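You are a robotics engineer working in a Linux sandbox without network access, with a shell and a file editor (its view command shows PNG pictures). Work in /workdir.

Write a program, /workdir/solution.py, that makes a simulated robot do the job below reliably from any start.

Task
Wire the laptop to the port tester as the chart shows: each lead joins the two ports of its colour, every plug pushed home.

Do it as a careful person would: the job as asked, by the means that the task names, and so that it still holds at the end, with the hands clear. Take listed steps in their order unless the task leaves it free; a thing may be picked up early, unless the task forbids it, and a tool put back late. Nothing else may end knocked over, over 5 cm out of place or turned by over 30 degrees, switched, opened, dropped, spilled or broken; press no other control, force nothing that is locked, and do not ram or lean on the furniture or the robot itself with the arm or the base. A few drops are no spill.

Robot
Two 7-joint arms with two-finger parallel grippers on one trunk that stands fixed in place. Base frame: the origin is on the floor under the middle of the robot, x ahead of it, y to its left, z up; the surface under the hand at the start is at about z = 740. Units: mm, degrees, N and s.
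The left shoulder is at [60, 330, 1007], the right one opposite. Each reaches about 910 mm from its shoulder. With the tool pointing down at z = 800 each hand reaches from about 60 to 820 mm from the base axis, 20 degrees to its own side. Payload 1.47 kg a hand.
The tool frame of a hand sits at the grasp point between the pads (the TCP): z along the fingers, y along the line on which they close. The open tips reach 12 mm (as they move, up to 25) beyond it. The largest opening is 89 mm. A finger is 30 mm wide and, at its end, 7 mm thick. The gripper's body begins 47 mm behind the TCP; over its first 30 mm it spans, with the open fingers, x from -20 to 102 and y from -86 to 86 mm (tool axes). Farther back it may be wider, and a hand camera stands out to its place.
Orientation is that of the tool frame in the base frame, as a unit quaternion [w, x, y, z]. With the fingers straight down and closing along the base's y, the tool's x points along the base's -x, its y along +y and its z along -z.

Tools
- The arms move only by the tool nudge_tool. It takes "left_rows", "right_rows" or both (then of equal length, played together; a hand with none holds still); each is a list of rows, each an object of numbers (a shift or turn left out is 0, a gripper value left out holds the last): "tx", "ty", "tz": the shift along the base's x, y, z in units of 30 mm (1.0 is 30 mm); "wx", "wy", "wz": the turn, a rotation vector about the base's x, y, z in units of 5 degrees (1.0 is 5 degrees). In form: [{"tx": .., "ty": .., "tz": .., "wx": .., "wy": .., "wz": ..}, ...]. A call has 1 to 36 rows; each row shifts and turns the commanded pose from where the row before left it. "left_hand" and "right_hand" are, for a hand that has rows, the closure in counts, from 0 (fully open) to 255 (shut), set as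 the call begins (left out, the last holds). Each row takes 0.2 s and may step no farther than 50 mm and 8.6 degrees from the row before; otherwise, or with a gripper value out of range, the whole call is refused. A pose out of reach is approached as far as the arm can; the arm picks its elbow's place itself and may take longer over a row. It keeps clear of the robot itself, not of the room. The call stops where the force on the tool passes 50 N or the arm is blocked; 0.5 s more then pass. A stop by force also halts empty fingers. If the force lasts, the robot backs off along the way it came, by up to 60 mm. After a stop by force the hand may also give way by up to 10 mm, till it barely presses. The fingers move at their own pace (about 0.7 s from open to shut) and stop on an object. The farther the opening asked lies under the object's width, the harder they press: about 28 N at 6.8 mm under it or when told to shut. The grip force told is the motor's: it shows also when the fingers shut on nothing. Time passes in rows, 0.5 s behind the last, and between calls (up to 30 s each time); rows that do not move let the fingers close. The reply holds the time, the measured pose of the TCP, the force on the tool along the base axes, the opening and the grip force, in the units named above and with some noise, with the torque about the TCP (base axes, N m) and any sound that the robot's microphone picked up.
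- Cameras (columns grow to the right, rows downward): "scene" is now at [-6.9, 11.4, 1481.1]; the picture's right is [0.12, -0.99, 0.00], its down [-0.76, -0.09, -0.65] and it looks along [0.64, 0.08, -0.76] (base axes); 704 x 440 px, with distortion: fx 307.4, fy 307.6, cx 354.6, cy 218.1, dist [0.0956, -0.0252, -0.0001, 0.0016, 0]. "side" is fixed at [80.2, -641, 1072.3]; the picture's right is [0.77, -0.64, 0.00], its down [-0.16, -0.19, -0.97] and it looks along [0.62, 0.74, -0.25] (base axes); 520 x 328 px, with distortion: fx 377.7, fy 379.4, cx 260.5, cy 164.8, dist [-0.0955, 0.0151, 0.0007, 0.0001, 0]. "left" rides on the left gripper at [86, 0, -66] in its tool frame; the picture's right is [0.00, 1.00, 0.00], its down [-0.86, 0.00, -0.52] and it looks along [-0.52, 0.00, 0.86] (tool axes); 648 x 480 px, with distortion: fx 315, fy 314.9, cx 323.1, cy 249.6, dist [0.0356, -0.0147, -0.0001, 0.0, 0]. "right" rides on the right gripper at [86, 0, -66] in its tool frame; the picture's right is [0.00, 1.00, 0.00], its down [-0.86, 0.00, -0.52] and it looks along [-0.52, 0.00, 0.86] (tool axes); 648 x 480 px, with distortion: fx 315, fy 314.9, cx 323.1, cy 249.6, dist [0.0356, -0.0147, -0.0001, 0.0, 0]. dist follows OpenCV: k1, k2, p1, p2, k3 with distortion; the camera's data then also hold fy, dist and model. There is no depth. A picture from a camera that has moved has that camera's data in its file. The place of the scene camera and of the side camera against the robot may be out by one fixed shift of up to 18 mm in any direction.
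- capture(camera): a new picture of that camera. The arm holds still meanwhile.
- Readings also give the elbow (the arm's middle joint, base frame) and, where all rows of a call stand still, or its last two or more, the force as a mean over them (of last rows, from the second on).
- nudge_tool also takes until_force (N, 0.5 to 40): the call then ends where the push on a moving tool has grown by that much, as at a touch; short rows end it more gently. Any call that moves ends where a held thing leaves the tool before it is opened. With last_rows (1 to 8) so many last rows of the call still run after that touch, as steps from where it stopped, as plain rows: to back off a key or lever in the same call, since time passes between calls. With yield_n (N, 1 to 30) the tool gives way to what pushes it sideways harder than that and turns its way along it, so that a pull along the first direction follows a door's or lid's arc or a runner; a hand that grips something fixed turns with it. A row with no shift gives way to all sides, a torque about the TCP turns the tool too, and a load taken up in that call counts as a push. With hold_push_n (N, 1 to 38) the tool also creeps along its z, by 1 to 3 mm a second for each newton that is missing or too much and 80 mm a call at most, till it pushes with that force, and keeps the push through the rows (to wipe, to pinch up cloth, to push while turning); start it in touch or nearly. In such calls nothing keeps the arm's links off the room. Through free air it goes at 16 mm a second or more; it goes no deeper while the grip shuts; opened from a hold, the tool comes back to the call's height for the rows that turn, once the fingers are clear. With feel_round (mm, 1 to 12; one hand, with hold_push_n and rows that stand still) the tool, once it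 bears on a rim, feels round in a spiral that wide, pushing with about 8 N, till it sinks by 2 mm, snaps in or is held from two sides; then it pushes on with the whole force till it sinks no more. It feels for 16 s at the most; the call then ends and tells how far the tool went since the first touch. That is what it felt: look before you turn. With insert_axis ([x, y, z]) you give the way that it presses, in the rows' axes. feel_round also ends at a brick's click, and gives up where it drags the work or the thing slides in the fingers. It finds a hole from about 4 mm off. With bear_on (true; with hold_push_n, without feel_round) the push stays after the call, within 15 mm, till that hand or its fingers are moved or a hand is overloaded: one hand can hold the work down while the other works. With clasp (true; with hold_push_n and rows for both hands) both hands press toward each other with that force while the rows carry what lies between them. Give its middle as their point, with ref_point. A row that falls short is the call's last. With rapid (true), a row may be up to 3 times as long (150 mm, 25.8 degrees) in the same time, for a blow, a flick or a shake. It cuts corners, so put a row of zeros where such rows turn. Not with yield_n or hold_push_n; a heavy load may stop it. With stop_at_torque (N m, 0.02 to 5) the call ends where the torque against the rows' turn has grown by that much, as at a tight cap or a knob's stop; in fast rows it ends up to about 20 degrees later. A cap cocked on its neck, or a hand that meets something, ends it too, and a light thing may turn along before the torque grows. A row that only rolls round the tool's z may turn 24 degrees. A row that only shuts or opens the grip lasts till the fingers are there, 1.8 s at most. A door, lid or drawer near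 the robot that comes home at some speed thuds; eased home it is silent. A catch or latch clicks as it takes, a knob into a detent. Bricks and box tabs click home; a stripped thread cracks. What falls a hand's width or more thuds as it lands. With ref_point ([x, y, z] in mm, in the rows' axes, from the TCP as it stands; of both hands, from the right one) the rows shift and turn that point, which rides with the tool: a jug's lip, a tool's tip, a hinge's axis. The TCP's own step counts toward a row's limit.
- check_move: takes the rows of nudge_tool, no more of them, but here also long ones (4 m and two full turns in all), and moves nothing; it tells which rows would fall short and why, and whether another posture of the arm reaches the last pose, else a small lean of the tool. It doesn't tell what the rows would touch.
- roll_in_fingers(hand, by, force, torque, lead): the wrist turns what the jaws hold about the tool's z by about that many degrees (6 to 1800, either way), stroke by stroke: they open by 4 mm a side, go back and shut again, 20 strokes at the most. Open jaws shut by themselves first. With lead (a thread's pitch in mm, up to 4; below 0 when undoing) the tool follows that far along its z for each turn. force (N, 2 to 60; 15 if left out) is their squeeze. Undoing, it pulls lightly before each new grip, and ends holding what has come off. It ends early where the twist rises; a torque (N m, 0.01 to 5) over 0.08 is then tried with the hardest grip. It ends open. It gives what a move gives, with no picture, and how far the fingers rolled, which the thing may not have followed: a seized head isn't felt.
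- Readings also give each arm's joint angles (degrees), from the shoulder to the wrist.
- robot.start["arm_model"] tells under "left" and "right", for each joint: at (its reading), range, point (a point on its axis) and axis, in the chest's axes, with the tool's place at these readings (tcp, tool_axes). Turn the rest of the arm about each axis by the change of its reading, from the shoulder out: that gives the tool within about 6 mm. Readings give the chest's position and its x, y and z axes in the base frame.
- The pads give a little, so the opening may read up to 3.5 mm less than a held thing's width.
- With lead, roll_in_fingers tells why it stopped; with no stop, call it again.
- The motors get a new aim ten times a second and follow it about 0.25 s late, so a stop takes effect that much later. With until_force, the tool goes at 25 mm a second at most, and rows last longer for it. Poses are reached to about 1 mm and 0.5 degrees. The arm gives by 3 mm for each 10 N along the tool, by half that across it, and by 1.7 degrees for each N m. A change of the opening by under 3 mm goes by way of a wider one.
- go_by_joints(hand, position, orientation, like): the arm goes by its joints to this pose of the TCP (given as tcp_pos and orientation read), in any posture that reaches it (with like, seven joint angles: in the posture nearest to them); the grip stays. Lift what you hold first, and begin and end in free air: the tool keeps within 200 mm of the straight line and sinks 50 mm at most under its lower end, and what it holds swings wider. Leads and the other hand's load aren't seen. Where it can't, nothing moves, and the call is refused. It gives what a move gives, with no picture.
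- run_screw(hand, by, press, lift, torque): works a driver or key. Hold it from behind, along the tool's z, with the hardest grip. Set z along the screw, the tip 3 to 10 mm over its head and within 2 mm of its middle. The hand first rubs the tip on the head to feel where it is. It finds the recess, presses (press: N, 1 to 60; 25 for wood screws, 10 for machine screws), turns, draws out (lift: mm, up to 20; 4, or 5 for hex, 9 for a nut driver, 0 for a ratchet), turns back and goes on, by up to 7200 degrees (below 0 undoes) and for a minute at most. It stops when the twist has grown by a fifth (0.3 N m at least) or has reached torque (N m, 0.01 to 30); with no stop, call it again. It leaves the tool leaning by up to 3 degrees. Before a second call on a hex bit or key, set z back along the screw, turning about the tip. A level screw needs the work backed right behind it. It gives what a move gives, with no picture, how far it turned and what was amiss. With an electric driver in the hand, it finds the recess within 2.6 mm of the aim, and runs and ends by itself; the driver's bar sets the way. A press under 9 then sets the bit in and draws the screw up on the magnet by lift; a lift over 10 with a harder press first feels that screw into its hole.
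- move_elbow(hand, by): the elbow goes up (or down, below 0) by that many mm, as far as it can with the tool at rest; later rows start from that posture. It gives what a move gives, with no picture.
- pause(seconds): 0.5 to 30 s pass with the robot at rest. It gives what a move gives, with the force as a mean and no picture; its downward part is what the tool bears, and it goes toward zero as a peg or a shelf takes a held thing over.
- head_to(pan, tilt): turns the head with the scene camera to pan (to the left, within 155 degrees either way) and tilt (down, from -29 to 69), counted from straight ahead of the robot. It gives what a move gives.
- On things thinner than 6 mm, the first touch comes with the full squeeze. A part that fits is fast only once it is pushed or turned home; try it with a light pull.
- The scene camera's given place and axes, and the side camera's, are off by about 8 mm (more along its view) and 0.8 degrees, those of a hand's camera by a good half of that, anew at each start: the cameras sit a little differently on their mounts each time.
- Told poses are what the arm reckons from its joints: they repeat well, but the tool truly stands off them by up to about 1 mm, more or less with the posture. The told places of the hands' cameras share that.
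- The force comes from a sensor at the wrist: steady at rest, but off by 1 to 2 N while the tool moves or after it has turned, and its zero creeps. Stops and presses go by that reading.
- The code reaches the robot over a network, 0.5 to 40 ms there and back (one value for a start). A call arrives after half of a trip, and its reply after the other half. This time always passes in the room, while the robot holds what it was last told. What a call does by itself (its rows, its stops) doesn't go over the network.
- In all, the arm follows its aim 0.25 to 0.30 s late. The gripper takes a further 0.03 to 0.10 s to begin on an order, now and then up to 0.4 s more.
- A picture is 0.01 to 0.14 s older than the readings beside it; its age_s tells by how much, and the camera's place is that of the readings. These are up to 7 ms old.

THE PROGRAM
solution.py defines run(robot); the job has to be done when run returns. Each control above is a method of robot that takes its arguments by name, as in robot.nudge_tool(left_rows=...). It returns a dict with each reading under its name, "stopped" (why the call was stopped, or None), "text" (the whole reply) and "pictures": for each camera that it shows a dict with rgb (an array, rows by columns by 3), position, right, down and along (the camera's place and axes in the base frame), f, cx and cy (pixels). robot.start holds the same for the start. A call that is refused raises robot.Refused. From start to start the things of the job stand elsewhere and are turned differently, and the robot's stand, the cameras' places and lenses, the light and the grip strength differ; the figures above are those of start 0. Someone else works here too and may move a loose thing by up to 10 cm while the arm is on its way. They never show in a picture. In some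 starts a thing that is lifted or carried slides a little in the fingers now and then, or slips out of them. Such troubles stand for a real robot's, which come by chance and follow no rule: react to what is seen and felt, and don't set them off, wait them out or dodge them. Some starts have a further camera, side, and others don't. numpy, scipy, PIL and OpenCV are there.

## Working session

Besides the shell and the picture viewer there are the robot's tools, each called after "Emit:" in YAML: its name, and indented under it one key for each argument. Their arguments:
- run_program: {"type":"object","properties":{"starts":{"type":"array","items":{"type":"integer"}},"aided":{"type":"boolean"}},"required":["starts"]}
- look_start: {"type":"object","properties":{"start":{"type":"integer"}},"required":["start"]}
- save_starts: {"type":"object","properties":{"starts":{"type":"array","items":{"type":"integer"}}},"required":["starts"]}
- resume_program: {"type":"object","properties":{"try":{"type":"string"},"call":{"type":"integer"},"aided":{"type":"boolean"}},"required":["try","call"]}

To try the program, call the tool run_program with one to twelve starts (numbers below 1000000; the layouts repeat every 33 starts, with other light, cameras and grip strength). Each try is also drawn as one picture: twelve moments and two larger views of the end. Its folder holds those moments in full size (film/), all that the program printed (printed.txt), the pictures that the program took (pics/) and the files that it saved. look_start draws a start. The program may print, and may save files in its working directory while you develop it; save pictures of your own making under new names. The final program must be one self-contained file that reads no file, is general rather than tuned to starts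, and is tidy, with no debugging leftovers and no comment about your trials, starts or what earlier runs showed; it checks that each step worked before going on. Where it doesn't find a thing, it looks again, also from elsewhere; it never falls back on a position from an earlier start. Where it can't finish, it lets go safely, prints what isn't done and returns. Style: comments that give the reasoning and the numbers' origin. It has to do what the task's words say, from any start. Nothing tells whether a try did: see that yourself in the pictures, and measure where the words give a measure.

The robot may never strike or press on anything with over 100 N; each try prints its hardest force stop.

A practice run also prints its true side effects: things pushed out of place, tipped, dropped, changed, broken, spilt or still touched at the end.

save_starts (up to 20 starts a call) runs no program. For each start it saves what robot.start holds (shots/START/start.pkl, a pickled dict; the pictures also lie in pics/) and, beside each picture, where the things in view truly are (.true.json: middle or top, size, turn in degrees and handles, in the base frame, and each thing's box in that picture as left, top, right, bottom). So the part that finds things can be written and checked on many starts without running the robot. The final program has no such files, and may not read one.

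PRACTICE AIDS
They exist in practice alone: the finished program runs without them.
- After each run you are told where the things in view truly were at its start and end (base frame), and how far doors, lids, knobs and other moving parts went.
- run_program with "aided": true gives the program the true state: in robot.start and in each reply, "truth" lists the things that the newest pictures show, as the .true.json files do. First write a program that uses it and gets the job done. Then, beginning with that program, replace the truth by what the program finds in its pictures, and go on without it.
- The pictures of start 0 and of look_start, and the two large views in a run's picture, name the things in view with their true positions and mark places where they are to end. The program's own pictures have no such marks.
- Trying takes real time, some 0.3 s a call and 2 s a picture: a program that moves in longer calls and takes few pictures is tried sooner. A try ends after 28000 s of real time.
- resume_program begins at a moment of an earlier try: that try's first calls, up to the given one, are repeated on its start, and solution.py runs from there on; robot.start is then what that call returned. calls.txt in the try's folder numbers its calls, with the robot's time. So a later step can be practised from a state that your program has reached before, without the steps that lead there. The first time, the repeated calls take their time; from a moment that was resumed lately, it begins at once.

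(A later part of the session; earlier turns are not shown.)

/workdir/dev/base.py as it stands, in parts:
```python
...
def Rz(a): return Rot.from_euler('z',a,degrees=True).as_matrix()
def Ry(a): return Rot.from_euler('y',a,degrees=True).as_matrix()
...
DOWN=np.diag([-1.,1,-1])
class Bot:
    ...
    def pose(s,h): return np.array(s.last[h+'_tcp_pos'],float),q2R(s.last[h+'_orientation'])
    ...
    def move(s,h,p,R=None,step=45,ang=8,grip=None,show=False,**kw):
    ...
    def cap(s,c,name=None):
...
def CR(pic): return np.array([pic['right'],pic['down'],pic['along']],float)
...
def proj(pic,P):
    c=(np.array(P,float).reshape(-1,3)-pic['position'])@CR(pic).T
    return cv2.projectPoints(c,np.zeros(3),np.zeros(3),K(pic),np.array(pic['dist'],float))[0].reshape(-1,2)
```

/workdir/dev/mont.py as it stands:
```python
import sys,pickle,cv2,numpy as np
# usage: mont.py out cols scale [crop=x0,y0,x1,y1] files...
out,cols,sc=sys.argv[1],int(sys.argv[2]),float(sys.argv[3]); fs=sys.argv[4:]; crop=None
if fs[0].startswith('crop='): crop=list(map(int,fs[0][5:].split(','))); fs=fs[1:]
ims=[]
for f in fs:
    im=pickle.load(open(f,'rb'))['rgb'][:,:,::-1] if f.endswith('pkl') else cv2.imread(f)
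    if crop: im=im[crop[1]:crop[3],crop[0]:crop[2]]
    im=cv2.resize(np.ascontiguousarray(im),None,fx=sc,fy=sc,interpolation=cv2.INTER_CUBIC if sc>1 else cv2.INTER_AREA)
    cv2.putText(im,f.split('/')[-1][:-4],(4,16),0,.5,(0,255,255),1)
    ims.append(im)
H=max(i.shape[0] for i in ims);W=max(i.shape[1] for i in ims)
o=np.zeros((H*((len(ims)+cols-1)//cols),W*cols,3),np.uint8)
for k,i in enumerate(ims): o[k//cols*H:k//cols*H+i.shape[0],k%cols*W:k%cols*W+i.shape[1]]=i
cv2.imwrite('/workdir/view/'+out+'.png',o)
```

View /workdir/runs/004_start0/film.png

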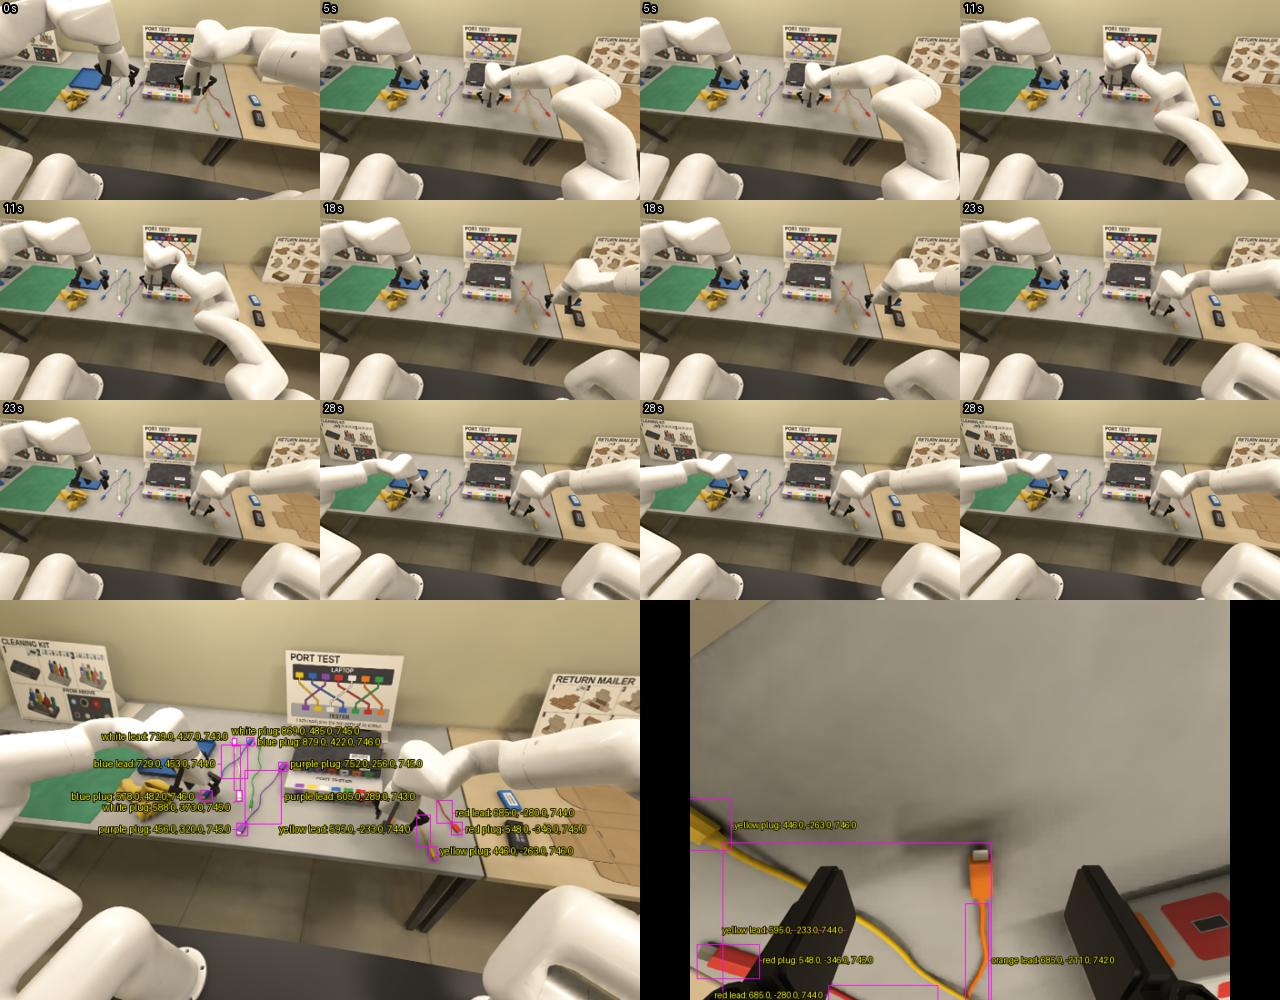

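```bash
cd /workdir; cat > dev/g2.py <<'E'
import sys; sys.path.insert(0,'dev')
from base import *
HUE=dict(red=2,orange=24,yellow=47,green=130,blue=215,purple=280)
T=['purple','yellow','white','blue','green','red','orange']; L=['yellow','blue','purple','red','white','orange','green']
M=[(c,(0,126-42*i,769)) for i,c in enumerate(T)]+[(c,(14,126-42*i,792)) for i,c in enumerate(T)]+[(c,(80,147-42*i,808)) for i,c in enumerate(L)]
M=[m for m in M if m[0]!='white']
def score(pic,G):
    hsv=cv2.cvtColor(pic['rgb'].astype(np.float32)/255,cv2.COLOR_RGB2HSV)
    maps={c:cv2.GaussianBlur((np.exp(-(((hsv[...,0]-h+180)%360-180)/(10 if h<60 else 25))**2)*(hsv[...,1]>.4)).astype(np.float32),(0,0),2) for c,h in HUE.items()}
    S=0
    ca,sa=np.cos(np.radians(G[:,2])),np.sin(np.radians(G[:,2]))
    for c,(x,y,z) in M:
        P=np.c_[G[:,0]+ca*x-sa*y,G[:,1]+sa*x+ca*y,np.full(len(G),z)]
        cc=(P-pic['position'])@CR(pic).T; n=cc[:,:2]/cc[:,2:]; r=(n**2).sum(1); n*=(1+pic['dist'][0]*r+pic['dist'][1]*r*r)[:,None]
        u=np.clip(n[:,0]*pic['f']+pic['cx']+.5,0,hsv.shape[1]-1).astype(int);v=np.clip(n[:,1]*pic['f']+pic['cy']+.5,0,hsv.shape[0]-1).astype(int)
        S=S+maps[c][v,u]
    return S
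G=np.array(np.meshgrid(np.arange(480,760,3.),np.arange(-250,250,3.),np.arange(-20,20.1,2))).reshape(3,-1).T
ims=[]
for s in range(33):
    d=pickle.load(open(f'shots/{s}/start.pkl','rb')); o=[]
    for c in('scene','left','right'):
        S=score(d['pictures'][c],G); o.append((G[S.argmax()].tolist(),round(float(S.max()),1)))
    print(s,o,d['left_joint angles'][6],d['right_joint angles'][6],d['left_tcp_pos'],d['right_tcp_pos'])
E
python3 dev/g2.py
```

```text
0 [([609.0, 44.0, -2.0], 9.3), ([618.0, 26.0, 0.0], 13.2), ([606.0, 29.0, 0.0], 13.1)] -135.4 -148.0 [403.9, 226.2, 1082.0] [455.7, -81.3, 1021.7]
1 [([600.0, -115.0, 0.0], 12.4), ([609.0, -124.0, 0.0], 12.3), ([612.0, -100.0, 0.0], 12.7)] -138.8 -138.2 [366.8, 137.4, 1097.9] [414.1, -207.1, 1041.4]
2 [([630.0, -100.0, 0.0], 9.7), ([606.0, -97.0, 0.0], 12.1), ([609.0, -118.0, 0.0], 13.0)] -139.0 -139.2 [347.3, 180.4, 1110.6] [414.1, -206.3, 1074.1]
3 [([612.0, -109.0, 0.0], 10.5), ([609.0, -97.0, 0.0], 12.3), ([594.0, -121.0, 0.0], 12.3)] -138.8 -137.5 [351.2, 173.3, 1101.7] [358.8, -158.9, 1098.4]
4 [([615.0, -109.0, 0.0], 11.1), ([600.0, -127.0, 0.0], 12.7), ([597.0, -106.0, 0.0], 12.6)] -148.6 -140.1 [422.9, 187.8, 1058.1] [375.3, -111.8, 1109.2]
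5 [([630.0, 32.0, 0.0], 9.5), ([612.0, 35.0, 0.0], 12.9), ([606.0, 32.0, 0.0], 13.8)] -155.1 -149.9 [431.7, 269.4, 1010.3] [446.6, -122.2, 1047.2]
6 [([606.0, -16.0, -2.0], 9.8), ([606.0, -1.0, 0.0], 12.5), ([615.0, -16.0, 0.0], 13.9)] -154.5 -140.6 [423.4, 185.8, 1084.9] [439.6, -144.5, 1068.1]
7 [([603.0, 35.0, -2.0], 9.1), ([603.0, 50.0, 0.0], 8.7), ([609.0, 32.0, 0.0], 12.0)] 150.1 -139.8 [462.3, 416.1, 1097.0] [388.5, -47.7, 1090.2]
8 [([630.0, 65.0, 0.0], 9.3), ([606.0, 101.0, 0.0], 12.6), ([609.0, 101.0, 0.0], 13.2)] 156.9 -140.5 [406.9, 362.6, 1044.2] [387.4, -56.0, 1097.8]
9 [([621.0, -28.0, 0.0], 11.2), ([612.0, -7.0, 0.0], 14.0), ([600.0, -10.0, 0.0], 12.3)] -133.9 -140.0 [385.7, 255.5, 1083.5] [375.7, -110.8, 1107.9]
10 [([597.0, -19.0, 0.0], 10.0), ([606.0, -16.0, 0.0], 11.8), ([612.0, -4.0, 0.0], 13.5)] -158.7 -147.9 [450.2, 272.4, 1014.8] [442.7, -134.5, 1063.0]
11 [([633.0, -115.0, 0.0], 10.8), ([606.0, -127.0, 0.0], 13.2), ([612.0, -115.0, 0.0], 13.9)] -138.5 -139.2 [358.4, 158.6, 1088.5] [372.1, -123.3, 1099.3]
12 [([624.0, 95.0, 0.0], 10.5), ([612.0, 92.0, 0.0], 13.8), ([609.0, 74.0, 0.0], 12.8)] 157.2 -141.5 [422.9, 326.6, 1022.5] [384.4, -73.8, 1053.3]
13 [([612.0, -127.0, 0.0], 10.2), ([615.0, -121.0, 0.0], 13.2), ([612.0, -121.0, 0.0], 13.7)] -152.5 -139.8 [435.9, 155.5, 1016.9] [363.9, -145.1, 1112.5]
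14 [([612.0, -7.0, -2.0], 11.4), ([615.0, -25.0, 0.0], 14.3), ([606.0, -7.0, 0.0], 14.1)] -135.5 -149.3 [404.5, 224.7, 1082.0] [453.1, -93.4, 1041.0]
15 [([612.0, -7.0, 0.0], 11.9), ([612.0, -1.0, 0.0], 13.8), ([609.0, -22.0, 0.0], 12.8)] -135.2 -150.0 [403.0, 228.0, 1042.0] [445.8, -124.3, 1037.8]
16 [([618.0, -109.0, 0.0], 9.4), ([609.0, -115.0, 0.0], 11.5), ([606.0, -121.0, 0.0], 11.7)] -153.4 -137.6 [429.4, 172.3, 1047.2] [356.7, -161.3, 1102.7]
17 [([621.0, -7.0, 0.0], 8.8), ([609.0, -19.0, -2.0], 6.8), ([606.0, -16.0, 0.0], 11.5)] 153.2 -150.1 [481.5, 365.6, 1073.1] [451.5, -102.3, 1021.6]
18 [([612.0, 5.0, -2.0], 9.9), ([612.0, -22.0, 0.0], 10.4), ([597.0, -22.0, 0.0], 13.5)] -156.4 -147.2 [465.5, 300.3, 1031.8] [456.8, -74.2, 1027.6]
19 [([606.0, -25.0, 0.0], 9.8), ([606.0, -1.0, -2.0], 12.3), ([606.0, -10.0, 0.0], 12.4)] -142.9 -148.8 [382.3, 260.9, 1065.0] [454.6, -89.8, 1044.4]
20 [([615.0, -61.0, -2.0], 8.1), ([603.0, -49.0, 0.0], 11.8), ([612.0, -64.0, 0.0], 13.6)] -136.7 -149.3 [418.6, 197.9, 1074.9] [444.3, -131.0, 1009.4]
21 [([612.0, -88.0, 0.0], 10.6), ([606.0, -103.0, 0.0], 11.8), ([600.0, -124.0, 0.0], 11.8)] -142.2 -139.5 [352.9, 169.6, 1092.7] [420.9, -192.7, 1081.0]
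22 [([597.0, -214.0, 0.0], 11.5), ([609.0, -211.0, 0.0], 9.4), ([606.0, -202.0, 0.0], 13.9)] -151.6 -139.2 [440.9, 141.1, 1036.5] [374.1, -271.7, 1083.6]
23 [([645.0, 101.0, 0.0], 7.7), ([615.0, 68.0, -2.0], 3.5), ([600.0, 80.0, 0.0], 10.5)] 125.0 -140.5 [264.9, 674.1, 1039.1] [388.0, -54.1, 1049.1]
24 [([624.0, 8.0, 0.0], 11.9), ([615.0, -19.0, 0.0], 10.2), ([615.0, -22.0, 0.0], 14.3)] -152.7 -139.5 [445.9, 293.8, 1048.9] [428.9, -173.1, 1067.7]
25 [([624.0, -145.0, -2.0], 11.2), ([612.0, -130.0, 0.0], 12.6), ([621.0, -109.0, 0.0], 13.4)] -154.0 -139.2 [425.2, 182.2, 1064.4] [425.5, -182.1, 1016.7]
26 [([615.0, -121.0, 0.0], 9.5), ([615.0, -118.0, 0.0], 12.7), ([615.0, -118.0, 0.0], 12.9)] -154.9 -138.9 [418.3, 198.7, 1043.2] [422.7, -188.9, 1057.8]
27 [([627.0, -4.0, 0.0], 8.7), ([615.0, -22.0, 0.0], 13.7), ([603.0, -4.0, 0.0], 11.5)] -139.3 -141.8 [413.4, 208.0, 1038.5] [384.2, -74.6, 1096.8]
28 [([603.0, 2.0, -2.0], 9.7), ([735.0, 149.0, 0.0], 1.4), ([612.0, -13.0, -2.0], 13.2)] 129.4 -140.0 [313.7, 639.7, 1072.4] [377.9, -103.8, 1069.1]
29 [([612.0, -31.0, 0.0], 7.3), ([612.0, -25.0, 0.0], 12.9), ([612.0, -1.0, 0.0], 12.6)] -155.4 -142.1 [415.0, 204.1, 1056.1] [441.3, -136.9, 1040.4]
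30 [([621.0, -130.0, 0.0], 9.7), ([600.0, -103.0, -2.0], 12.3), ([603.0, -115.0, 0.0], 8.3)] -152.3 134.8 [436.2, 154.6, 1033.6] [351.9, -604.2, 1102.9]
31 [([645.0, -4.0, 0.0], 8.4), ([615.0, -1.0, 0.0], 13.5), ([606.0, -16.0, 0.0], 14.6)] -134.4 -141.0 [391.9, 246.4, 1050.3] [383.7, -77.1, 1072.3]
32 [([594.0, -94.0, 0.0], 10.6), ([705.0, 239.0, -20.0], 1.9), ([606.0, -112.0, 2.0], 7.1)] 137.8 135.4 [451.9, 666.1, 1056.7] [342.3, -614.9, 1106.4]
```

```bash
cd /workdir; cat > dev/kin.py <<'E'
def rodr(a,t):
    K=np.array([[0,-a[2],a[1]],[a[2],0,-a[0]],[-a[1],a[0],0]]); return np.eye(3)+np.sin(t)*K+(1-np.cos(t))*K@K
class Kin:
    def __init__(s,st,h):
        m=st['arm_model'][h]; c=np.array(st['chest position'])
        s.at=np.array(m['at']); s.lo,s.hi=np.array(m['range']).T; s.pt=np.array(m['point'])+c
        s.ax=np.array(m['axis']); s.ax/=np.linalg.norm(s.ax,axis=1)[:,None]; s.tcp=np.array(m['tcp'])+c; s.R=np.array(m['tool_axes']).T
    def fk(s,q):
        R=np.eye(3);t=np.zeros(3);P=[];A=[]
        for i in range(7):
            P.append(R@s.pt[i]+t);A.append(R@s.ax[i])
            Q=rodr(s.ax[i],np.radians(q[i]-s.at[i])); t=t+R@(s.pt[i]-Q@s.pt[i]); R=R@Q
        return R@s.tcp+t,R@s.R,np.array(P),np.array(A)
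    def ik(s,p,R,q,m=3,it=60):
        q=np.array(q,float)
        for k in range(it):
            pp,RR,P,A=s.fk(q); e=np.r_[p-pp,200*Rot.from_matrix(R@RR.T).as_rotvec()]
            if np.linalg.norm(e)<.3: return q
            J=np.r_[np.cross(A,pp-P).T,200*A.T]
            for _ in range(3):
                d=J.T@np.linalg.solve(J@J.T+100*np.eye(6),e)
                bl=((q<=s.lo+m)&(d<0))|((q>=s.hi-m)&(d>0))
                if not bl.any(): break
                J[:,bl]=0
            d*=min(1,.3/np.abs(d).max()); q=np.clip(q+np.degrees(d),s.lo+m,s.hi-m)
        return None
E
cat > dev/g3.py <<'E'
import sys; sys.path.insert(0,'dev')
from base import *
exec(open('dev/kin.py').read())
d=pickle.load(open('shots/0/start.pkl','rb'))
k=Kin(d,'right'); kl=Kin(d,'left')
np.set_printoptions(suppress=True,precision=1)
print(k.fk(np.zeros(7)));print(kl.fk(np.zeros(7))); print(k.fk([38.6, 71.1, 6.2, 22.5, -5.9, 86.5, -139.0])[0])
for th in(0,20,30,45):
  for x,z in((585,790),(665,830)):
    R=Ry(-th)@Rz(180)@DOWN; q=np.array([0,30,0,100,0,60,0.]); ym=None
    for y in range(-330,500,10):
        q2=k.ik([x-20*np.sin(np.radians(th)),y,z],R,q)
        if q2 is None: break
        q=q2;ym=y
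    print(th,x,ym,q)
  # pick of a plug that points at the robot
  for x,y in((440,-330),(440,-100),(600,-330),(600,-100),(600,-590)):
    R=Rz(180)@Ry(-th)@Rz(180)@DOWN
    print('   pick',x,y,k.ik([x+20*np.sin(np.radians(th)),y,765],R,[0,30,0,100,0,60,-170]),k.ik([x+20*np.sin(np.radians(th)),y,765],R,[0,30,0,100,0,60,170]))
E
python3 dev/g3.py
```

```text
(array([ -41. , -330.2, 1889.3]), array([[-1.,  0., -0.],
       [-0., -1., -0.],
       [-0., -0.,  1.]]), array([[  60. , -330. , 1007. ],
       [  60. , -330. , 1007. ],
       [  60. , -330. , 1300. ],
       [ 112.5, -330. , 1300. ],
       [  35. , -330. , 1642.5],
       [  35. , -330. , 1642.5],
       [ -41. , -330.1, 1739.5]]), array([[ 0.,  0.,  1.],
       [-0.,  1.,  0.],
       [-0.,  0.,  1.],
       [-0.,  1.,  0.],
       [-0., -0.,  1.],
       [-0.,  1.,  0.],
       [-0., -0.,  1.]]))
(array([ -40.8,  330.1, 1889.1]), array([[-1.,  0.,  0.],
       [-0., -1.,  0.],
       [ 0.,  0.,  1.]]), array([[  60. ,  330. , 1007. ],
       [  60. ,  330. , 1007. ],
       [  60. ,  330. , 1300. ],
       [ 112.6,  330. , 1300. ],
       [  35.1,  330.1, 1642.4],
       [  35.1,  330.1, 1642.4],
       [ -40.9,  330. , 1739.3]]), array([[ 0.,  0., -1.],
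       [-0.,  1.,  0.],
       [-0., -0., -1.],
       [-0.,  1., -0.],
       [ 0., -0., -1.],
       [-0.,  1., -0.],
       [-0., -0., -1.]]))
[610.6 129.1 861.9]
0 585 160 [41.2 68.7  5.2 38.7 -5.1 72.7 44.6]
0 665 60 [31.8 69.5  3.5 30.6 -3.4 79.9 33.7]
   pick 440 -330 [ -32.1    8.9   30.6  147.6  -10.8   25.1 -172. ] [ 32.    8.9 -30.5 147.6  10.8  25.1 172. ]
   pick 440 -100 [  21.4   16.7    9.3  134.3   -5.5   29.3 -144.8] [ 98.4  41.8 -67.3 129.9  56.6  47.5 172. ]
   pick 600 -330 [ -13.7   31.    14.4  111.8  -11.9   38.7 -171.9] [ 13.6  31.  -14.4 111.8  11.8  38.7 171.9]
   pick 600 -100 [  18.2   37.5    5.5   99.3   -4.9   43.4 -153.8] [ 67.4  56.3 -57.   95.6  54.   59.7 172. ]
   pick 600 -590 [ -72.4   65.    65.6   91.2  -63.4   67.4 -172. ] [-20.6  39.6  -6.   95.6   5.4  45.  150.9]
20 585 240 [ 56.1  71.  -11.8  39.8  -5.6  57.5  55.9]
20 665 170 [45.5 69.1 -6.  36.7 -9.4 60.  47.7]
   pick 440 -330 [ -24.    21.2   24.3  127.1  -10.4   54.2 -172. ] [ 24.   21.2 -24.3 127.   10.4  54.2 172. ]
   pick 440 -100 [  16.2   27.7   11.4  114.9    4.5   55.9 -156. ] [ 80.4  49.8 -62.5 111.1  51.6  75.7 172. ]
   pick 600 -330 [ -13.5   46.6   18.3   83.5  -13.2   72.3 -172. ] [ 13.5  46.6 -18.2  83.5  13.2  72.3 172. ]
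   pick 600 -100 [  15.1   54.3    8.3   67.9    0.3   76.8 -159.1] [ 55.   85.  -84.7  62.9  80.5 107.4 172. ]
   pick 600 -590 None [-17.4  57.4  -8.9  62.5  -0.3  78.9 156.6]
30 585 270 [ 68.8  79.2 -43.3  36.9  19.4  53.7  54.8]
30 665 210 [ 54.8  73.3 -23.6  35.3  -0.7  53.1  51.9]
   pick 440 -330 [ -20.1   28.9   21.4  115.9  -10.1   67.7 -172. ] [ 20.1  28.9 -21.4 115.9  10.1  67.7 172. ]
   pick 440 -100 [  15.2   35.1   10.9  103.7    6.7   69.1 -158.3] [ 71.5  55.5 -59.9  99.9  51.   89.4 172. ]
   pick 600 -330 [ -11.7   58.4   20.3   63.7  -15.2   90.7 -172. ] [ 11.7  58.4 -20.3  63.7  15.2  90.7 172. ]
   pick 600 -100 [  15.9   72.3    8.4   36.     2.1  100.2 -159.6] None
   pick 600 -590 None None
45 585 140 [ 53.5  75.8  15.1  38.4 114.  -55.7 -91. ]
45 665 250 [ 67.7  87.5 -68.6  32.3  35.3  48.2  53.5]
   pick 440 -330 [ -15.5   41.8   18.4   97.9   -9.6   87.6 -172. ] [ 15.4  41.8 -18.4  97.9   9.6  87.6 172. ]
   pick 440 -100 [  13.6   48.4   11.2   84.8    8.6   89.2 -159.1] [ 59.9  67.5 -59.5  80.6  54.1 111.  172. ]
   pick 600 -330 None None
   pick 600 -100 None None
   pick 600 -590 None None
```

```bash
cd /workdir; cat > dev/e2.py <<'E'
def B(head,th=0): return Rz(head)@Ry(-th)@Rz(180)@DOWN
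def run(robot):
    b=Bot(robot); r=robot
    b.move('right',[480,-120,900],Rz(-90)@DOWN)
    b.move('right',[480,-80,800],B(0))
    b.move('left',[480,130,900],Rz(-90)@DOWN)
    b.move('left',[480,70,800],Rz(-90)@Ry(-30)@DOWN)
    b.cap('left'); b.cap('side'); b.cap('scene')
    for c in (0,100,160,190,210,230,255):
        b.move('right',[480,-80,775],grip=c)
        b.move('right',[480,-80,775]); 
        b.cap('right')
        x=b.move('right',[480,-80,745],step=1,until_force=3,show=c==0)
        b.cap('left')
        x=b.move('right',b.cmd['right'][0]+[0,0,5])
        b.cmd['right']=b.pose('right')
    b.move('right',[480,-80,800],B(90),grip=190)
    b.cap('left'); b.cap('side'); b.cap('scene')
    print(r.check_move(right_rows=[dict(tx=5),dict(tx=5),dict(tx=5)]))
    print(r.pause(seconds=1))
    b.move('left',[400,400,1000],DOWN)
    b.move('right',[480,-80,900],B(0),grip=0)
    for h,y in(('right',0),('left',70)):
        if h=='left':
            b.move('right',[400,-400,1000],B(90)); b.move('left',[450,200,950],B(90))
        for p,R in [([560,y,840],B(0,60)),([520,y,800],B(0,45)),([600,y,850],B(0,45)),([560,y,850],B(60,30)),([560,y,850],B(-60,30)),([560,y,850],B(0,20)),([580,y,850],B(90)),([600,y,880],B(180)),([620,y,840],B(180,-20)),([560,y,800],B(180,-20))]:
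            b.move(h,p,R); b.move(h,p,R); b.cap(h)
E
cat dev/base.py dev/e2.py > solution.py
```

```text
(no output)
```

Emit:
run_program:
  starts: [0]

```text
start 0: the program ran to its end; ended at 131 s after 119 calls; force stops 0; side effects: none; picture: runs/005_start0/film.png
truly, at the start (base frame, mm): yellow lead middle [595.0, -233.0, 744.0]; yellow plug middle [744.0, -203.0, 747.0], turned -78.0 degrees; yellow plug middle [446.0, -263.0, 746.0], turned -79.0 degrees; blue lead middle [729.0, 453.0, 744.0]; blue plug middle [879.0, 422.0, 746.0], turned -101.0 degrees; blue plug middle [578.0, 482.0, 746.0], turned -101.0 degrees; purple lead middle [605.0, 289.0, 743.0]; purple plug middle [752.0, 256.0, 745.0], turned -102.0 degrees; purple plug middle [456.0, 320.0, 745.0], turned -102.0 degrees; red lead middle [685.0, -280.0, 744.0]; red plug middle [821.0, -215.0, 746.0], turned -64.0 degrees; red plug middle [548.0, -346.0, 745.0], turned -64.0 degrees; white lead middle [729.0, 427.0, 743.0]; white plug middle [869.0, 485.0, 745.0], turned -68.0 degrees; white plug middle [588.0, 373.0, 745.0], turned -68.0 degrees; orange lead middle [685.0, -211.0, 742.0]
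truly, at the end (base frame, mm): yellow lead middle [595.0, -233.0, 744.0]; yellow plug middle [744.0, -203.0, 747.0], turned -78.0 degrees; yellow plug middle [446.0, -263.0, 746.0], turned -79.0 degrees; blue lead middle [729.0, 453.0, 744.0]; blue plug middle [879.0, 422.0, 746.0], turned -101.0 degrees; blue plug middle [578.0, 482.0, 746.0], turned -101.0 degrees; purple lead middle [605.0, 289.0, 743.0]; purple plug middle [752.0, 256.0, 745.0], turned -102.0 degrees; purple plug middle [456.0, 320.0, 745.0], turned -102.0 degrees; red lead middle [685.0, -280.0, 744.0]; red plug middle [821.0, -215.0, 746.0], turned -64.0 degrees; red plug middle [548.0, -346.0, 745.0], turned -64.0 degrees; white lead middle [729.0, 427.0, 743.0]; white plug middle [869.0, 485.0, 745.0], turned -68.0 degrees; white plug middle [588.0, 373.0, 745.0], turned -68.0 degrees; orange lead middle [685.0, -211.0, 742.0]
, -0.1] w 88.9 stop None clock 111.0 real 0.6 [122.8, -84.0, -60.2, 98.0, -31.0, 130.2, -125.3] []
cap p033 real 1.2 clock None
move left [560  70 850] err [-177.9  207.6  200.4] [ 31.05   3.99 159.53] F [2.6, -3.0, -1.9] w 88.9 stop None clock 113.7 real 2.5 [145.0, -79.8, -58.1, 95.5, -45.0, 156.5, -172.4] []
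move left [560  70 850] err [-178.5  208.1  201.2] [ 31.06   3.76 159.69] F [2.5, -2.8, -1.6] w 88.9 stop None clock 114.5 real 0.5 [144.8, -79.7, -58.1, 95.6, -44.8, 156.5, -172.2] []
cap p034 real 0.8 clock None
move left [560  70 850] err [-178.6  207.7  201.1] [ 39.77  28.63 154.83] F [0.1, 0.0, -0.2] w 88.9 stop None clock 116.7 real 2.0 [125.1, -77.0, -70.2, 91.7, -22.4, 132.6, -132.3] []
move left [560  70 850] err [-178.2  207.9  201.1] [ 39.62  28.64 154.85] F [0.0, 0.0, -0.6] w 88.9 stop None clock 117.5 real 0.5 [125.1, -77.0, -70.2, 91.6, -22.4, 132.7, -132.3] []
cap p035 real 1.4 clock None
move left [580  70 850] err [-178.2  208.1  201.6] [-28.52  90.2  132.33] F [-3.9, 4.4, 1.1] w 88.9 stop None clock 120.5 real 2.3 [64.9, -90.9, -71.9, 144.5, -16.4, 60.1, -91.9] []
move left [580  70 850] err [-178.1  208.1  201.5] [-28.49  90.11 132.2 ] F [-4.1, 4.4, 1.0] w 88.9 stop None clock 121.3 real 0.6 [64.9, -90.9, -72.0, 144.5, -16.4, 60.1, -92.0] []
cap p036 real 1.3 clock None
move left [600  70 880] err [-177.8  208.5  201. ] [-90.37 -29.14 132.18] F [-5.6, 6.2, 2.0] w 88.9 stop None clock 124.3 real 2.4 [-10.4, -65.4, 27.0, 178.2, -4.3, -4.0, 1.8] []
move left [600  70 880] err [-177.9  208.1  201.1] [-90.26 -28.93 132.02] F [-5.6, 6.0, 2.1] w 88.9 stop None clock 125.1 real 0.9 [-10.2, -65.4, 26.7, 178.2, -4.4, -4.0, 1.6] []
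cap p037 real 1.1 clock None
move left [620  70 840] err [-177.5  207.8  201.7] [-130.14  -27.99   93.26] F [-5.9, 6.1, 1.4] w 88.9 stop None clock 127.7 real 1.9 [22.1, -49.3, -5.3, 174.3, -142.6, 43.8, 120.9] []
move left [620  70 840] err [-178.   208.   201.1] [-129.95  -28.47   93.26] F [-6.0, 6.4, 1.5] w 88.9 stop None clock 128.5 real 0.8 [22.0, -49.3, -5.1, 174.4, -142.3, 43.8, 120.7] []
cap p038 real 1.0 clock None
move left [560  70 800] err [-157.8  208.4  215. ] [-130.19  -28.87   93.15] F [-6.1, 5.9, 1.3] w 88.9 stop None clock 129.7 real 0.9 [5.1, -62.4, 22.0, 181.0, -135.5, 30.9, 134.6] []
move left [560  70 800] err [-157.7  208.2  215.2] [-130.22  -28.72   93.17] F [-6.1, 6.1, 1.3] w 88.9 stop None clock 130.5 real 0.6 [5.1, -62.3, 21.9, 181.0, -135.5, 30.8, 134.6] []
cap p039 real 1.0 clock None
```

```bash
cd /workdir/runs; cd $(ls -d * | tail -1); pwd; cut -c1-170 printed.txt | grep -v '^cap' | head -75
```

```text
/workdir/runs/005_start0
move right [ 480 -120  900] err [-0.2  0.5  1.1] [-0.24 -0.08  0.16] F [-0.1, -2.8, -0.9] w 88.9 stop None clock 3.8 real 3.4 [23.7, 4.5, 3.1, 123.1, -0.6, 52.5, -62.9] [
move right [480 -80 800] err [ 0.1 -0.3  2. ] [-0.   -0.11  0.  ] F [-0.3, -4.1, -1.4] w 88.9 stop None clock 6.8 real 2.6 [33.3, 17.8, -2.6, 124.0, 1.2, 38.0, 29.9] []
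move left [480 130 900] err [-14.3  18.6  33.3] [ 0.08 -0.08 16.51] F [1.9, -2.4, -2.2] w 88.9 stop None clock 10.2 real 3.8 [142.4, -102.5, -55.4, 118.1, -85.2, 126.2, -
move left [480  70 800] err [-15.2  74.2 122.7] [27.25  5.02 16.51] F [1.9, -2.2, -2.2] w 88.9 stop None clock 11.7 real 1.5 [143.1, -107.9, -54.0, 119.6, -88.2, 127.2, -
move right [480 -80 775] err [-0.3  0.4  2.2] [-0.11  0.    0.11] F [-0.1, -3.9, -1.5] w 88.9 stop None clock 12.8 real 0.9 [33.2, 21.1, -2.4, 124.3, 1.4, 34.7, 29.8] []
move right [480 -80 775] err [-0.2  0.3  1.1] [-0.11  0.    0.11] F [-0.2, -4.1, -1.3] w 88.9 stop None clock 14.3 real 1.3 [33.2, 21.2, -2.4, 124.3, 1.4, 34.5, 29.7] []
move right [480 -80 745] err [-0.1  0.6  7.3] [0.   0.   0.11] F [0.0, -0.1, 0.4] w 88.9 stop stopped in row 26 (right hand): the force on the tool changed by as much as 
clock: 20.1
left_tcp_pos: [464.8, 144.3, 922.8]
left_orientation: [0.012, 0.594, 0.804, -0.019]
left_contact_force: [2.1, -2.3, -2.0]
left_moment: [0.36, 0.31, -0.01]
left_grip_width: 88.9
left_grip_force: 0.0
left_joint angles: [143.1, -107.9, -54.0, 119.6, -88.2, 127.2, -175.1]
left_elbow: [315.8, 469.0, 946.9]
right_tcp_pos: [479.9, -79.4, 752.3]
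right_orientation: [0.0, 1.0, 0.001, 0.0]
right_contact_force: [0.0, -0.1, 0.4]
right_moment: [0.02, 0.02, 0.0]
right_grip_width: 88.9
right_grip_force: 0.1
right_joint angles: [33.0, 24.5, -2.1, 124.3, 1.6, 31.2, 29.6]
right_elbow: [203.0, -240.0, 1252.1]
right joints allow a turn about the tool's z of: [180.0, -250.0]
chest position: [0.0, -0.0, 1007.0]
chest axes: [[1.0, 0.0, 0.0], [0.0, 1.0, 0.0], [0.0, 0.0, 1.0]]
head pan, tilt: [6.9, 49.6]
stopped in row 26 (right hand): the force on the tool changed by as much as was asked; the commanded pose now lies on the row's line, as far along as the tool got
move right [479.9 -79.4 757.3] err [-0.2 -0.9 -0.3] [-0.11 -0.11 -0.  ] F [-0.2, -0.1, 0.0] w 88.9 stop None clock 21.0 real 0.7 [33.0, 23.7, -2.2, 124.5, 1.5, 31.8, 29.6
move right [480 -80 775] err [0.2 0.6 0.1] [0. 0. 0.] F [0.1, 0.1, 0.0] w 53.9 stop None clock 22.3 real 1.2 [33.1, 21.4, -2.2, 124.2, 1.3, 34.4, 29.8] []
move right [480 -80 775] err [0.2 0.6 0. ] [0. 0. 0.] F [0.0, 0.0, 0.1] w 53.9 stop None clock 23.1 real 0.7 [33.1, 21.4, -2.2, 124.2, 1.3, 34.4, 29.8] []
move right [480 -80 745] err [ 0.2  0.6 17.2] [0.11 0.11 0.  ] F [0.1, -0.1, 0.1] w 53.9 stop stopped in row 15 (right hand): the force on the tool changed by as much as 
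move right [480.2 -79.4 767.2] err [-0.4 -0.1 -0.2] [-0.11 -0.11 -0.  ] F [-0.2, 0.1, 0.0] w 53.9 stop None clock 27.5 real 0.7 [33.0, 22.4, -2.1, 124.3, 1.3, 33.2, 29.8]
move right [480 -80 775] err [0.4 0.  0.2] [0.11 0.   0.  ] F [-0.1, 0.0, -0.1] w 32.8 stop None clock 28.2 real 0.7 [32.9, 21.3, -2.2, 124.3, 1.3, 34.3, 29.8] []
move right [480 -80 775] err [0.3 0.1 0.2] [0. 0. 0.] F [-0.1, 0.2, -0.1] w 32.8 stop None clock 29.0 real 0.5 [32.9, 21.4, -2.2, 124.3, 1.3, 34.4, 29.8] []
move right [480 -80 745] err [ 0.3  0.1 19.8] [0.11 0.11 0.  ] F [0.1, -0.2, 0.4] w 32.8 stop stopped in row 14 (right hand): the force on the tool changed by as much as 
move right [480.3 -79.9 769.8] err [-0.2  0.  -0.5] [ 0.   -0.11 -0.  ] F [0.0, 0.0, -0.1] w 32.8 stop None clock 33.2 real 0.6 [32.9, 22.1, -2.1, 124.3, 1.3, 33.5, 29.8]
move right [480 -80 775] err [-0.1  0.1  0.6] [-0.11 -0.   -0.  ] F [0.1, -0.1, 0.0] w 22.9 stop None clock 34.5 real 1.0 [32.9, 21.3, -2.1, 124.3, 1.2, 34.4, 29.8] []
move right [480 -80 775] err [0.  0.1 0.6] [-0.11 -0.   -0.  ] F [0.0, -0.1, 0.0] w 22.9 stop None clock 35.3 real 0.6 [32.9, 21.3, -2.1, 124.3, 1.2, 34.4, 29.8] []
move right [480 -80 745] err [ 0.5 -0.1 20.5] [-0.    0.11  0.  ] F [-0.1, -0.1, 0.4] w 22.9 stop stopped in row 13 (right hand): the force on the tool changed by as much
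move right [480.5 -80.1 770.5] err [-0.3  0.  -0.2] [ 0.   -0.11 -0.  ] F [0.0, 0.1, 0.0] w 22.9 stop None clock 39.3 real 0.6 [32.8, 22.0, -2.1, 124.4, 1.2, 33.6, 29.8] 
move right [480 -80 775] err [ 0.1 -0.3  0.3] [0. 0. 0.] F [0.0, -0.2, -0.1] w 16.1 stop None clock 40.6 real 0.8 [32.8, 21.3, -2.1, 124.4, 1.2, 34.3, 29.8] []
move right [480 -80 775] err [ 0.1 -0.3  0.2] [0. 0. 0.] F [-0.1, -0.1, -0.1] w 16.1 stop None clock 41.4 real 0.5 [32.8, 21.3, -2.1, 124.4, 1.2, 34.3, 29.8] []
move right [480 -80 745] err [ 0.2  0.1 20.3] [-0.    0.11  0.  ] F [0.2, 0.1, 0.5] w 16.1 stop stopped in row 12 (right hand): the force on the tool changed by as much a
move right [480.2 -79.9 770.3] err [-0.2 -0.1  0. ] [ 0.   -0.11 -0.  ] F [0.1, 0.3, 0.1] w 16.1 stop None clock 45.3 real 0.5 [32.8, 22.0, -2.0, 124.4, 1.2, 33.6, 29.8] 
move right [480 -80 775] err [0.6 0.2 0.2] [0. 0. 0.] F [0.0, 0.1, 0.0] w 7.9 stop None clock 46.6 real 0.8 [32.8, 21.4, -2.0, 124.3, 1.1, 34.3, 29.9] []
move right [480 -80 775] err [0.5 0.1 0. ] [0. 0. 0.] F [0.0, 0.1, 0.0] w 7.9 stop None clock 47.4 real 0.5 [32.8, 21.4, -2.0, 124.3, 1.1, 34.3, 29.9] []
move right [480 -80 745] err [-0.1 -0.1 20. ] [0. 0. 0.] F [-0.1, -0.2, 0.3] w 7.9 stop stopped in row 12 (right hand): the force on the tool changed by as much as was as
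move right [479.9 -80.1 770. ] err [-0.2 -0.2 -0.2] [0. 0. 0.] F [0.0, -0.2, 0.2] w 7.9 stop None clock 51.2 real 0.6 [32.7, 22.0, -1.9, 124.5, 1.2, 33.5, 29.8] []
move right [480 -80 775] err [ 0.6 -0.2  0.4] [0. 0. 0.] F [0.1, 0.0, 0.0] w 0.0 stop None clock 52.5 real 1.2 [32.7, 21.3, -2.0, 124.3, 1.1, 34.4, 29.8] []
move right [480 -80 775] err [ 0.5 -0.2  0.3] [0. 0. 0.] F [0.1, -0.1, 0.0] w 0.0 stop None clock 53.3 real 0.7 [32.7, 21.3, -2.0, 124.3, 1.1, 34.4, 29.8] []
move right [480 -80 745] err [ 0.6  0.2 19.4] [-0.11 -0.   -0.  ] F [-0.3, 0.0, 0.5] w 0.0 stop stopped in row 13 (right hand): the force on the tool changed by as much a
move right [480.6 -79.8 769.4] err [0.  0.1 0.3] [0.11 0.   0.  ] F [0.0, -0.1, 0.0] w 0.0 stop None clock 57.3 real 0.7 [32.7, 22.1, -1.9, 124.3, 1.1, 33.5, 29.9] []
move right [480 -80 800] err [-0.8  0.  -0.2] [-0.32 -0.16 -0.16] F [0.0, 1.1, 0.4] w 22.9 stop None clock 60.2 real 2.5 [16.9, 18.7, 14.2, 123.9, -7.7, 38.3, -53.3] []
{'stopped': None, 'text': 'right hand would fall short: row 2, 3 (row 2: the arm is stretched; short by 40.0 mm and 0.0 degrees; no clear posture reaches the last pose fr
{'stopped': None, 'text': 'clock: 61.9\nleft_tcp_pos: [464.8, 144.2, 922.8]\nleft_orientation: [0.012, 0.595, 0.804, -0.019]\nleft_contact_force: [2.1, -2.1, -2.0]\nleft_
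move left [ 400  400 1000] err [-15.9  73.7 123.1] [ 3.37 27.06 16.84] F [-0.1, 0.4, 1.1] w 88.9 stop None clock 64.9 real 2.3 [109.2, -70.4, -52.2, 81.9, -47.2, 151.0, -
move right [480 -80 900] err [-1.2  0.1 -0.7] [ 0.23  0.11 -0.11] F [0.1, 0.0, -0.1] w 88.9 stop None clock 67.9 real 2.4 [25.1, 7.8, 5.9, 119.3, -0.8, 53.0, 31.5] []
move right [560   0 840] err [-0.9  0.6 -0.7] [-0.04  0.41 -0.16] F [-1.3, -0.3, 1.5] w 88.9 stop None clock 70.2 real 2.2 [50.4, 24.3, -9.3, 121.0, -111.5, 35.7, 144.0] 
move right [560   0 840] err [-0.9  0.2 -0.7] [-0.04  0.41 -0.16] F [-1.2, -0.4, 1.7] w 88.9 stop None clock 71.0 real 0.6 [50.4, 24.3, -9.2, 121.0, -111.4, 35.8, 143.9] 
move right [520   0 800] err [-1.4  0.4 -1.7] [ 0.09 -0.03 -0.21] F [-0.9, -0.6, 1.1] w 88.9 stop None clock 72.0 real 0.8 [49.2, 24.6, -9.4, 122.6, -96.5, 24.5, 131.1] [
move right [520   0 800] err [-0.4  0.1 -1.1] [ 0.13 -0.03 -0.32] F [-0.8, -0.5, 1.5] w 88.9 stop None clock 72.8 real 0.7 [49.1, 24.5, -9.5, 122.6, -96.5, 24.4, 131.1] [
move right [600   0 850] err [-1.3  0.4 -1.1] [ 0.19  0.08 -0.17] F [-1.1, -0.1, 1.2] w 88.9 stop None clock 74.0 real 1.0 [42.1, 26.5, -9.3, 112.2, -81.7, 20.2, 109.6] [
move right [600   0 850] err [-1.1 -0.2 -0.7] [ 0.13 -0.03 -0.32] F [-1.0, -0.4, 1.3] w 88.9 stop None clock 74.8 real 1.0 [42.2, 26.5, -9.5, 112.3, -82.1, 20.1, 110.0] [
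move right [560   0 850] err [-0.4  0.1 -0.8] [ 0.01 -0.12  0.01] F [0.1, -0.1, 0.7] w 88.9 stop None clock 77.0 real 2.3 [-24.8, 37.9, 55.8, 119.2, -41.6, 16.6, -4.2] []
move right [560   0 850] err [-0.4  0.1 -1.3] [ 0.12 -0.02 -0.12] F [0.1, 0.0, 0.9] w 88.9 stop None clock 77.8 real 0.6 [-24.8, 38.0, 55.7, 119.2, -41.6, 16.5, -4.1] []
move right [560   0 850] err [-1.4  0.8 -1.1] [ 0.28 -0.16 -0.16] F [-1.2, 0.2, 0.9] w 88.9 stop None clock 81.4 real 3.0 [36.3, 37.5, 9.7, 86.5, -37.5, 69.4, 122.4] []
move right [560   0 850] err [-1.2  0.6 -0.9] [ 0.16 -0.09 -0.09] F [-1.2, 0.3, 0.9] w 88.9 stop None clock 82.2 real 1.0 [36.3, 37.5, 9.7, 86.6, -37.6, 69.3, 122.2] []
move right [560   0 850] err [-1.2  0.8 -1.3] [ 0.25 -0.17 -0.07] F [-0.5, -0.2, 0.4] w 88.9 stop None clock 84.4 real 1.9 [16.0, 25.0, 21.4, 111.1, -37.7, 33.8, 64.0] []
move right [560   0 850] err [-0.5  0.4 -0.9] [ 0.29 -0.17 -0.3 ] F [-0.4, -0.2, 0.6] w 88.9 stop None clock 85.2 real 0.7 [16.0, 25.0, 21.3, 111.1, -37.6, 33.8, 64.1] []
move right [580   0 850] err [-0.5  1.1 -0.6] [ 0.08 -0.08  0.16] F [-0.2, 1.1, 0.4] w 88.9 stop None clock 88.2 real 2.8 [0.0, 43.5, 44.0, 86.8, -32.5, 62.9, -38.9] []
move right [580   0 850] err [-0.4  0.6 -0.9] [-0.   -0.16 -0.16] F [0.0, 1.1, 0.4] w 88.9 stop None clock 89.0 real 0.9 [0.0, 43.5, 43.9, 86.9, -32.5, 62.8, -38.7] []
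move right [600   0 880] err [-0.2  0.3 -0.9] [ 0.23 -0.34  0.23] F [0.0, 4.1, 1.2] w 88.9 stop None clock 92.0 real 2.7 [-5.8, 51.4, 58.1, 78.6, -43.8, 73.3, -125.9] []
move right [600   0 880] err [ 0.1  0.  -0.8] [ 0.23 -0.23  0.  ] F [0.1, 4.1, 1.3] w 88.9 stop None clock 92.8 real 0.7 [-5.8, 51.4, 58.0, 78.5, -43.8, 73.3, -125.8] []
```

```bash
cd /workdir; python3 dev/mont.py a 3 0.67 runs/005_start0/p02[0-9].pkl runs/005_start0/p011.pkl runs/005_start0/p018.pkl; grep -n "fall short" runs/005_start0/printed.txt | cut -c1-900
cat > dev/g4.py <<'E'
import sys; sys.path.insert(0,'dev')
from base import *
def rect(pic,o,a,b,w,h,s=8):
    u,v=np.meshgrid((np.arange(w*s)+.5)/s-w/2,(np.arange(h*s)+.5)/s-h/2)
    uv=proj(pic,np.array(o)+u[...,None]*a+v[...,None]*b).reshape(*u.shape,2).astype(np.float32)
    return cv2.remap(pic['rgb'][:,:,::-1],uv[...,0],uv[...,1],cv2.INTER_CUBIC)
L=lambda r,i:pickle.load(open(f'runs/{r}_start0/p{i:03d}.pkl','rb'))
Y=np.array([0,-1.,0]);Z=np.array([0,0,-1.]);X=np.array([-1.,0,0])
o=np.vstack([rect(L('005',29),(607.5,-3,769),Y,Z,150,60),rect(L('005',28),(687.5,-3,808),Y,Z,150,50),rect(L('005',28),(625,-3,792),Y,X,150,40)])
for x in range(0,o.shape[1],80): o[::4,x]=255
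for x in range(0,o.shape[0],80): o[x,::4]=255
cv2.imwrite('view/b.png',o)
E
python3 dev/g4.py
```

```text
76:{'stopped': None, 'text': 'right hand would fall short: row 2, 3 (row 2: the arm is stretched; short by 40.0 mm and 0.0 degrees; no clear posture reaches the last pose from here)', 'right hand would fall short': 'row 2, 3 (row 2: the arm is stretched; short by 40.0 mm and 0.0 degrees; no clear posture reaches the last pose from here)', 'pictures': {}}
```

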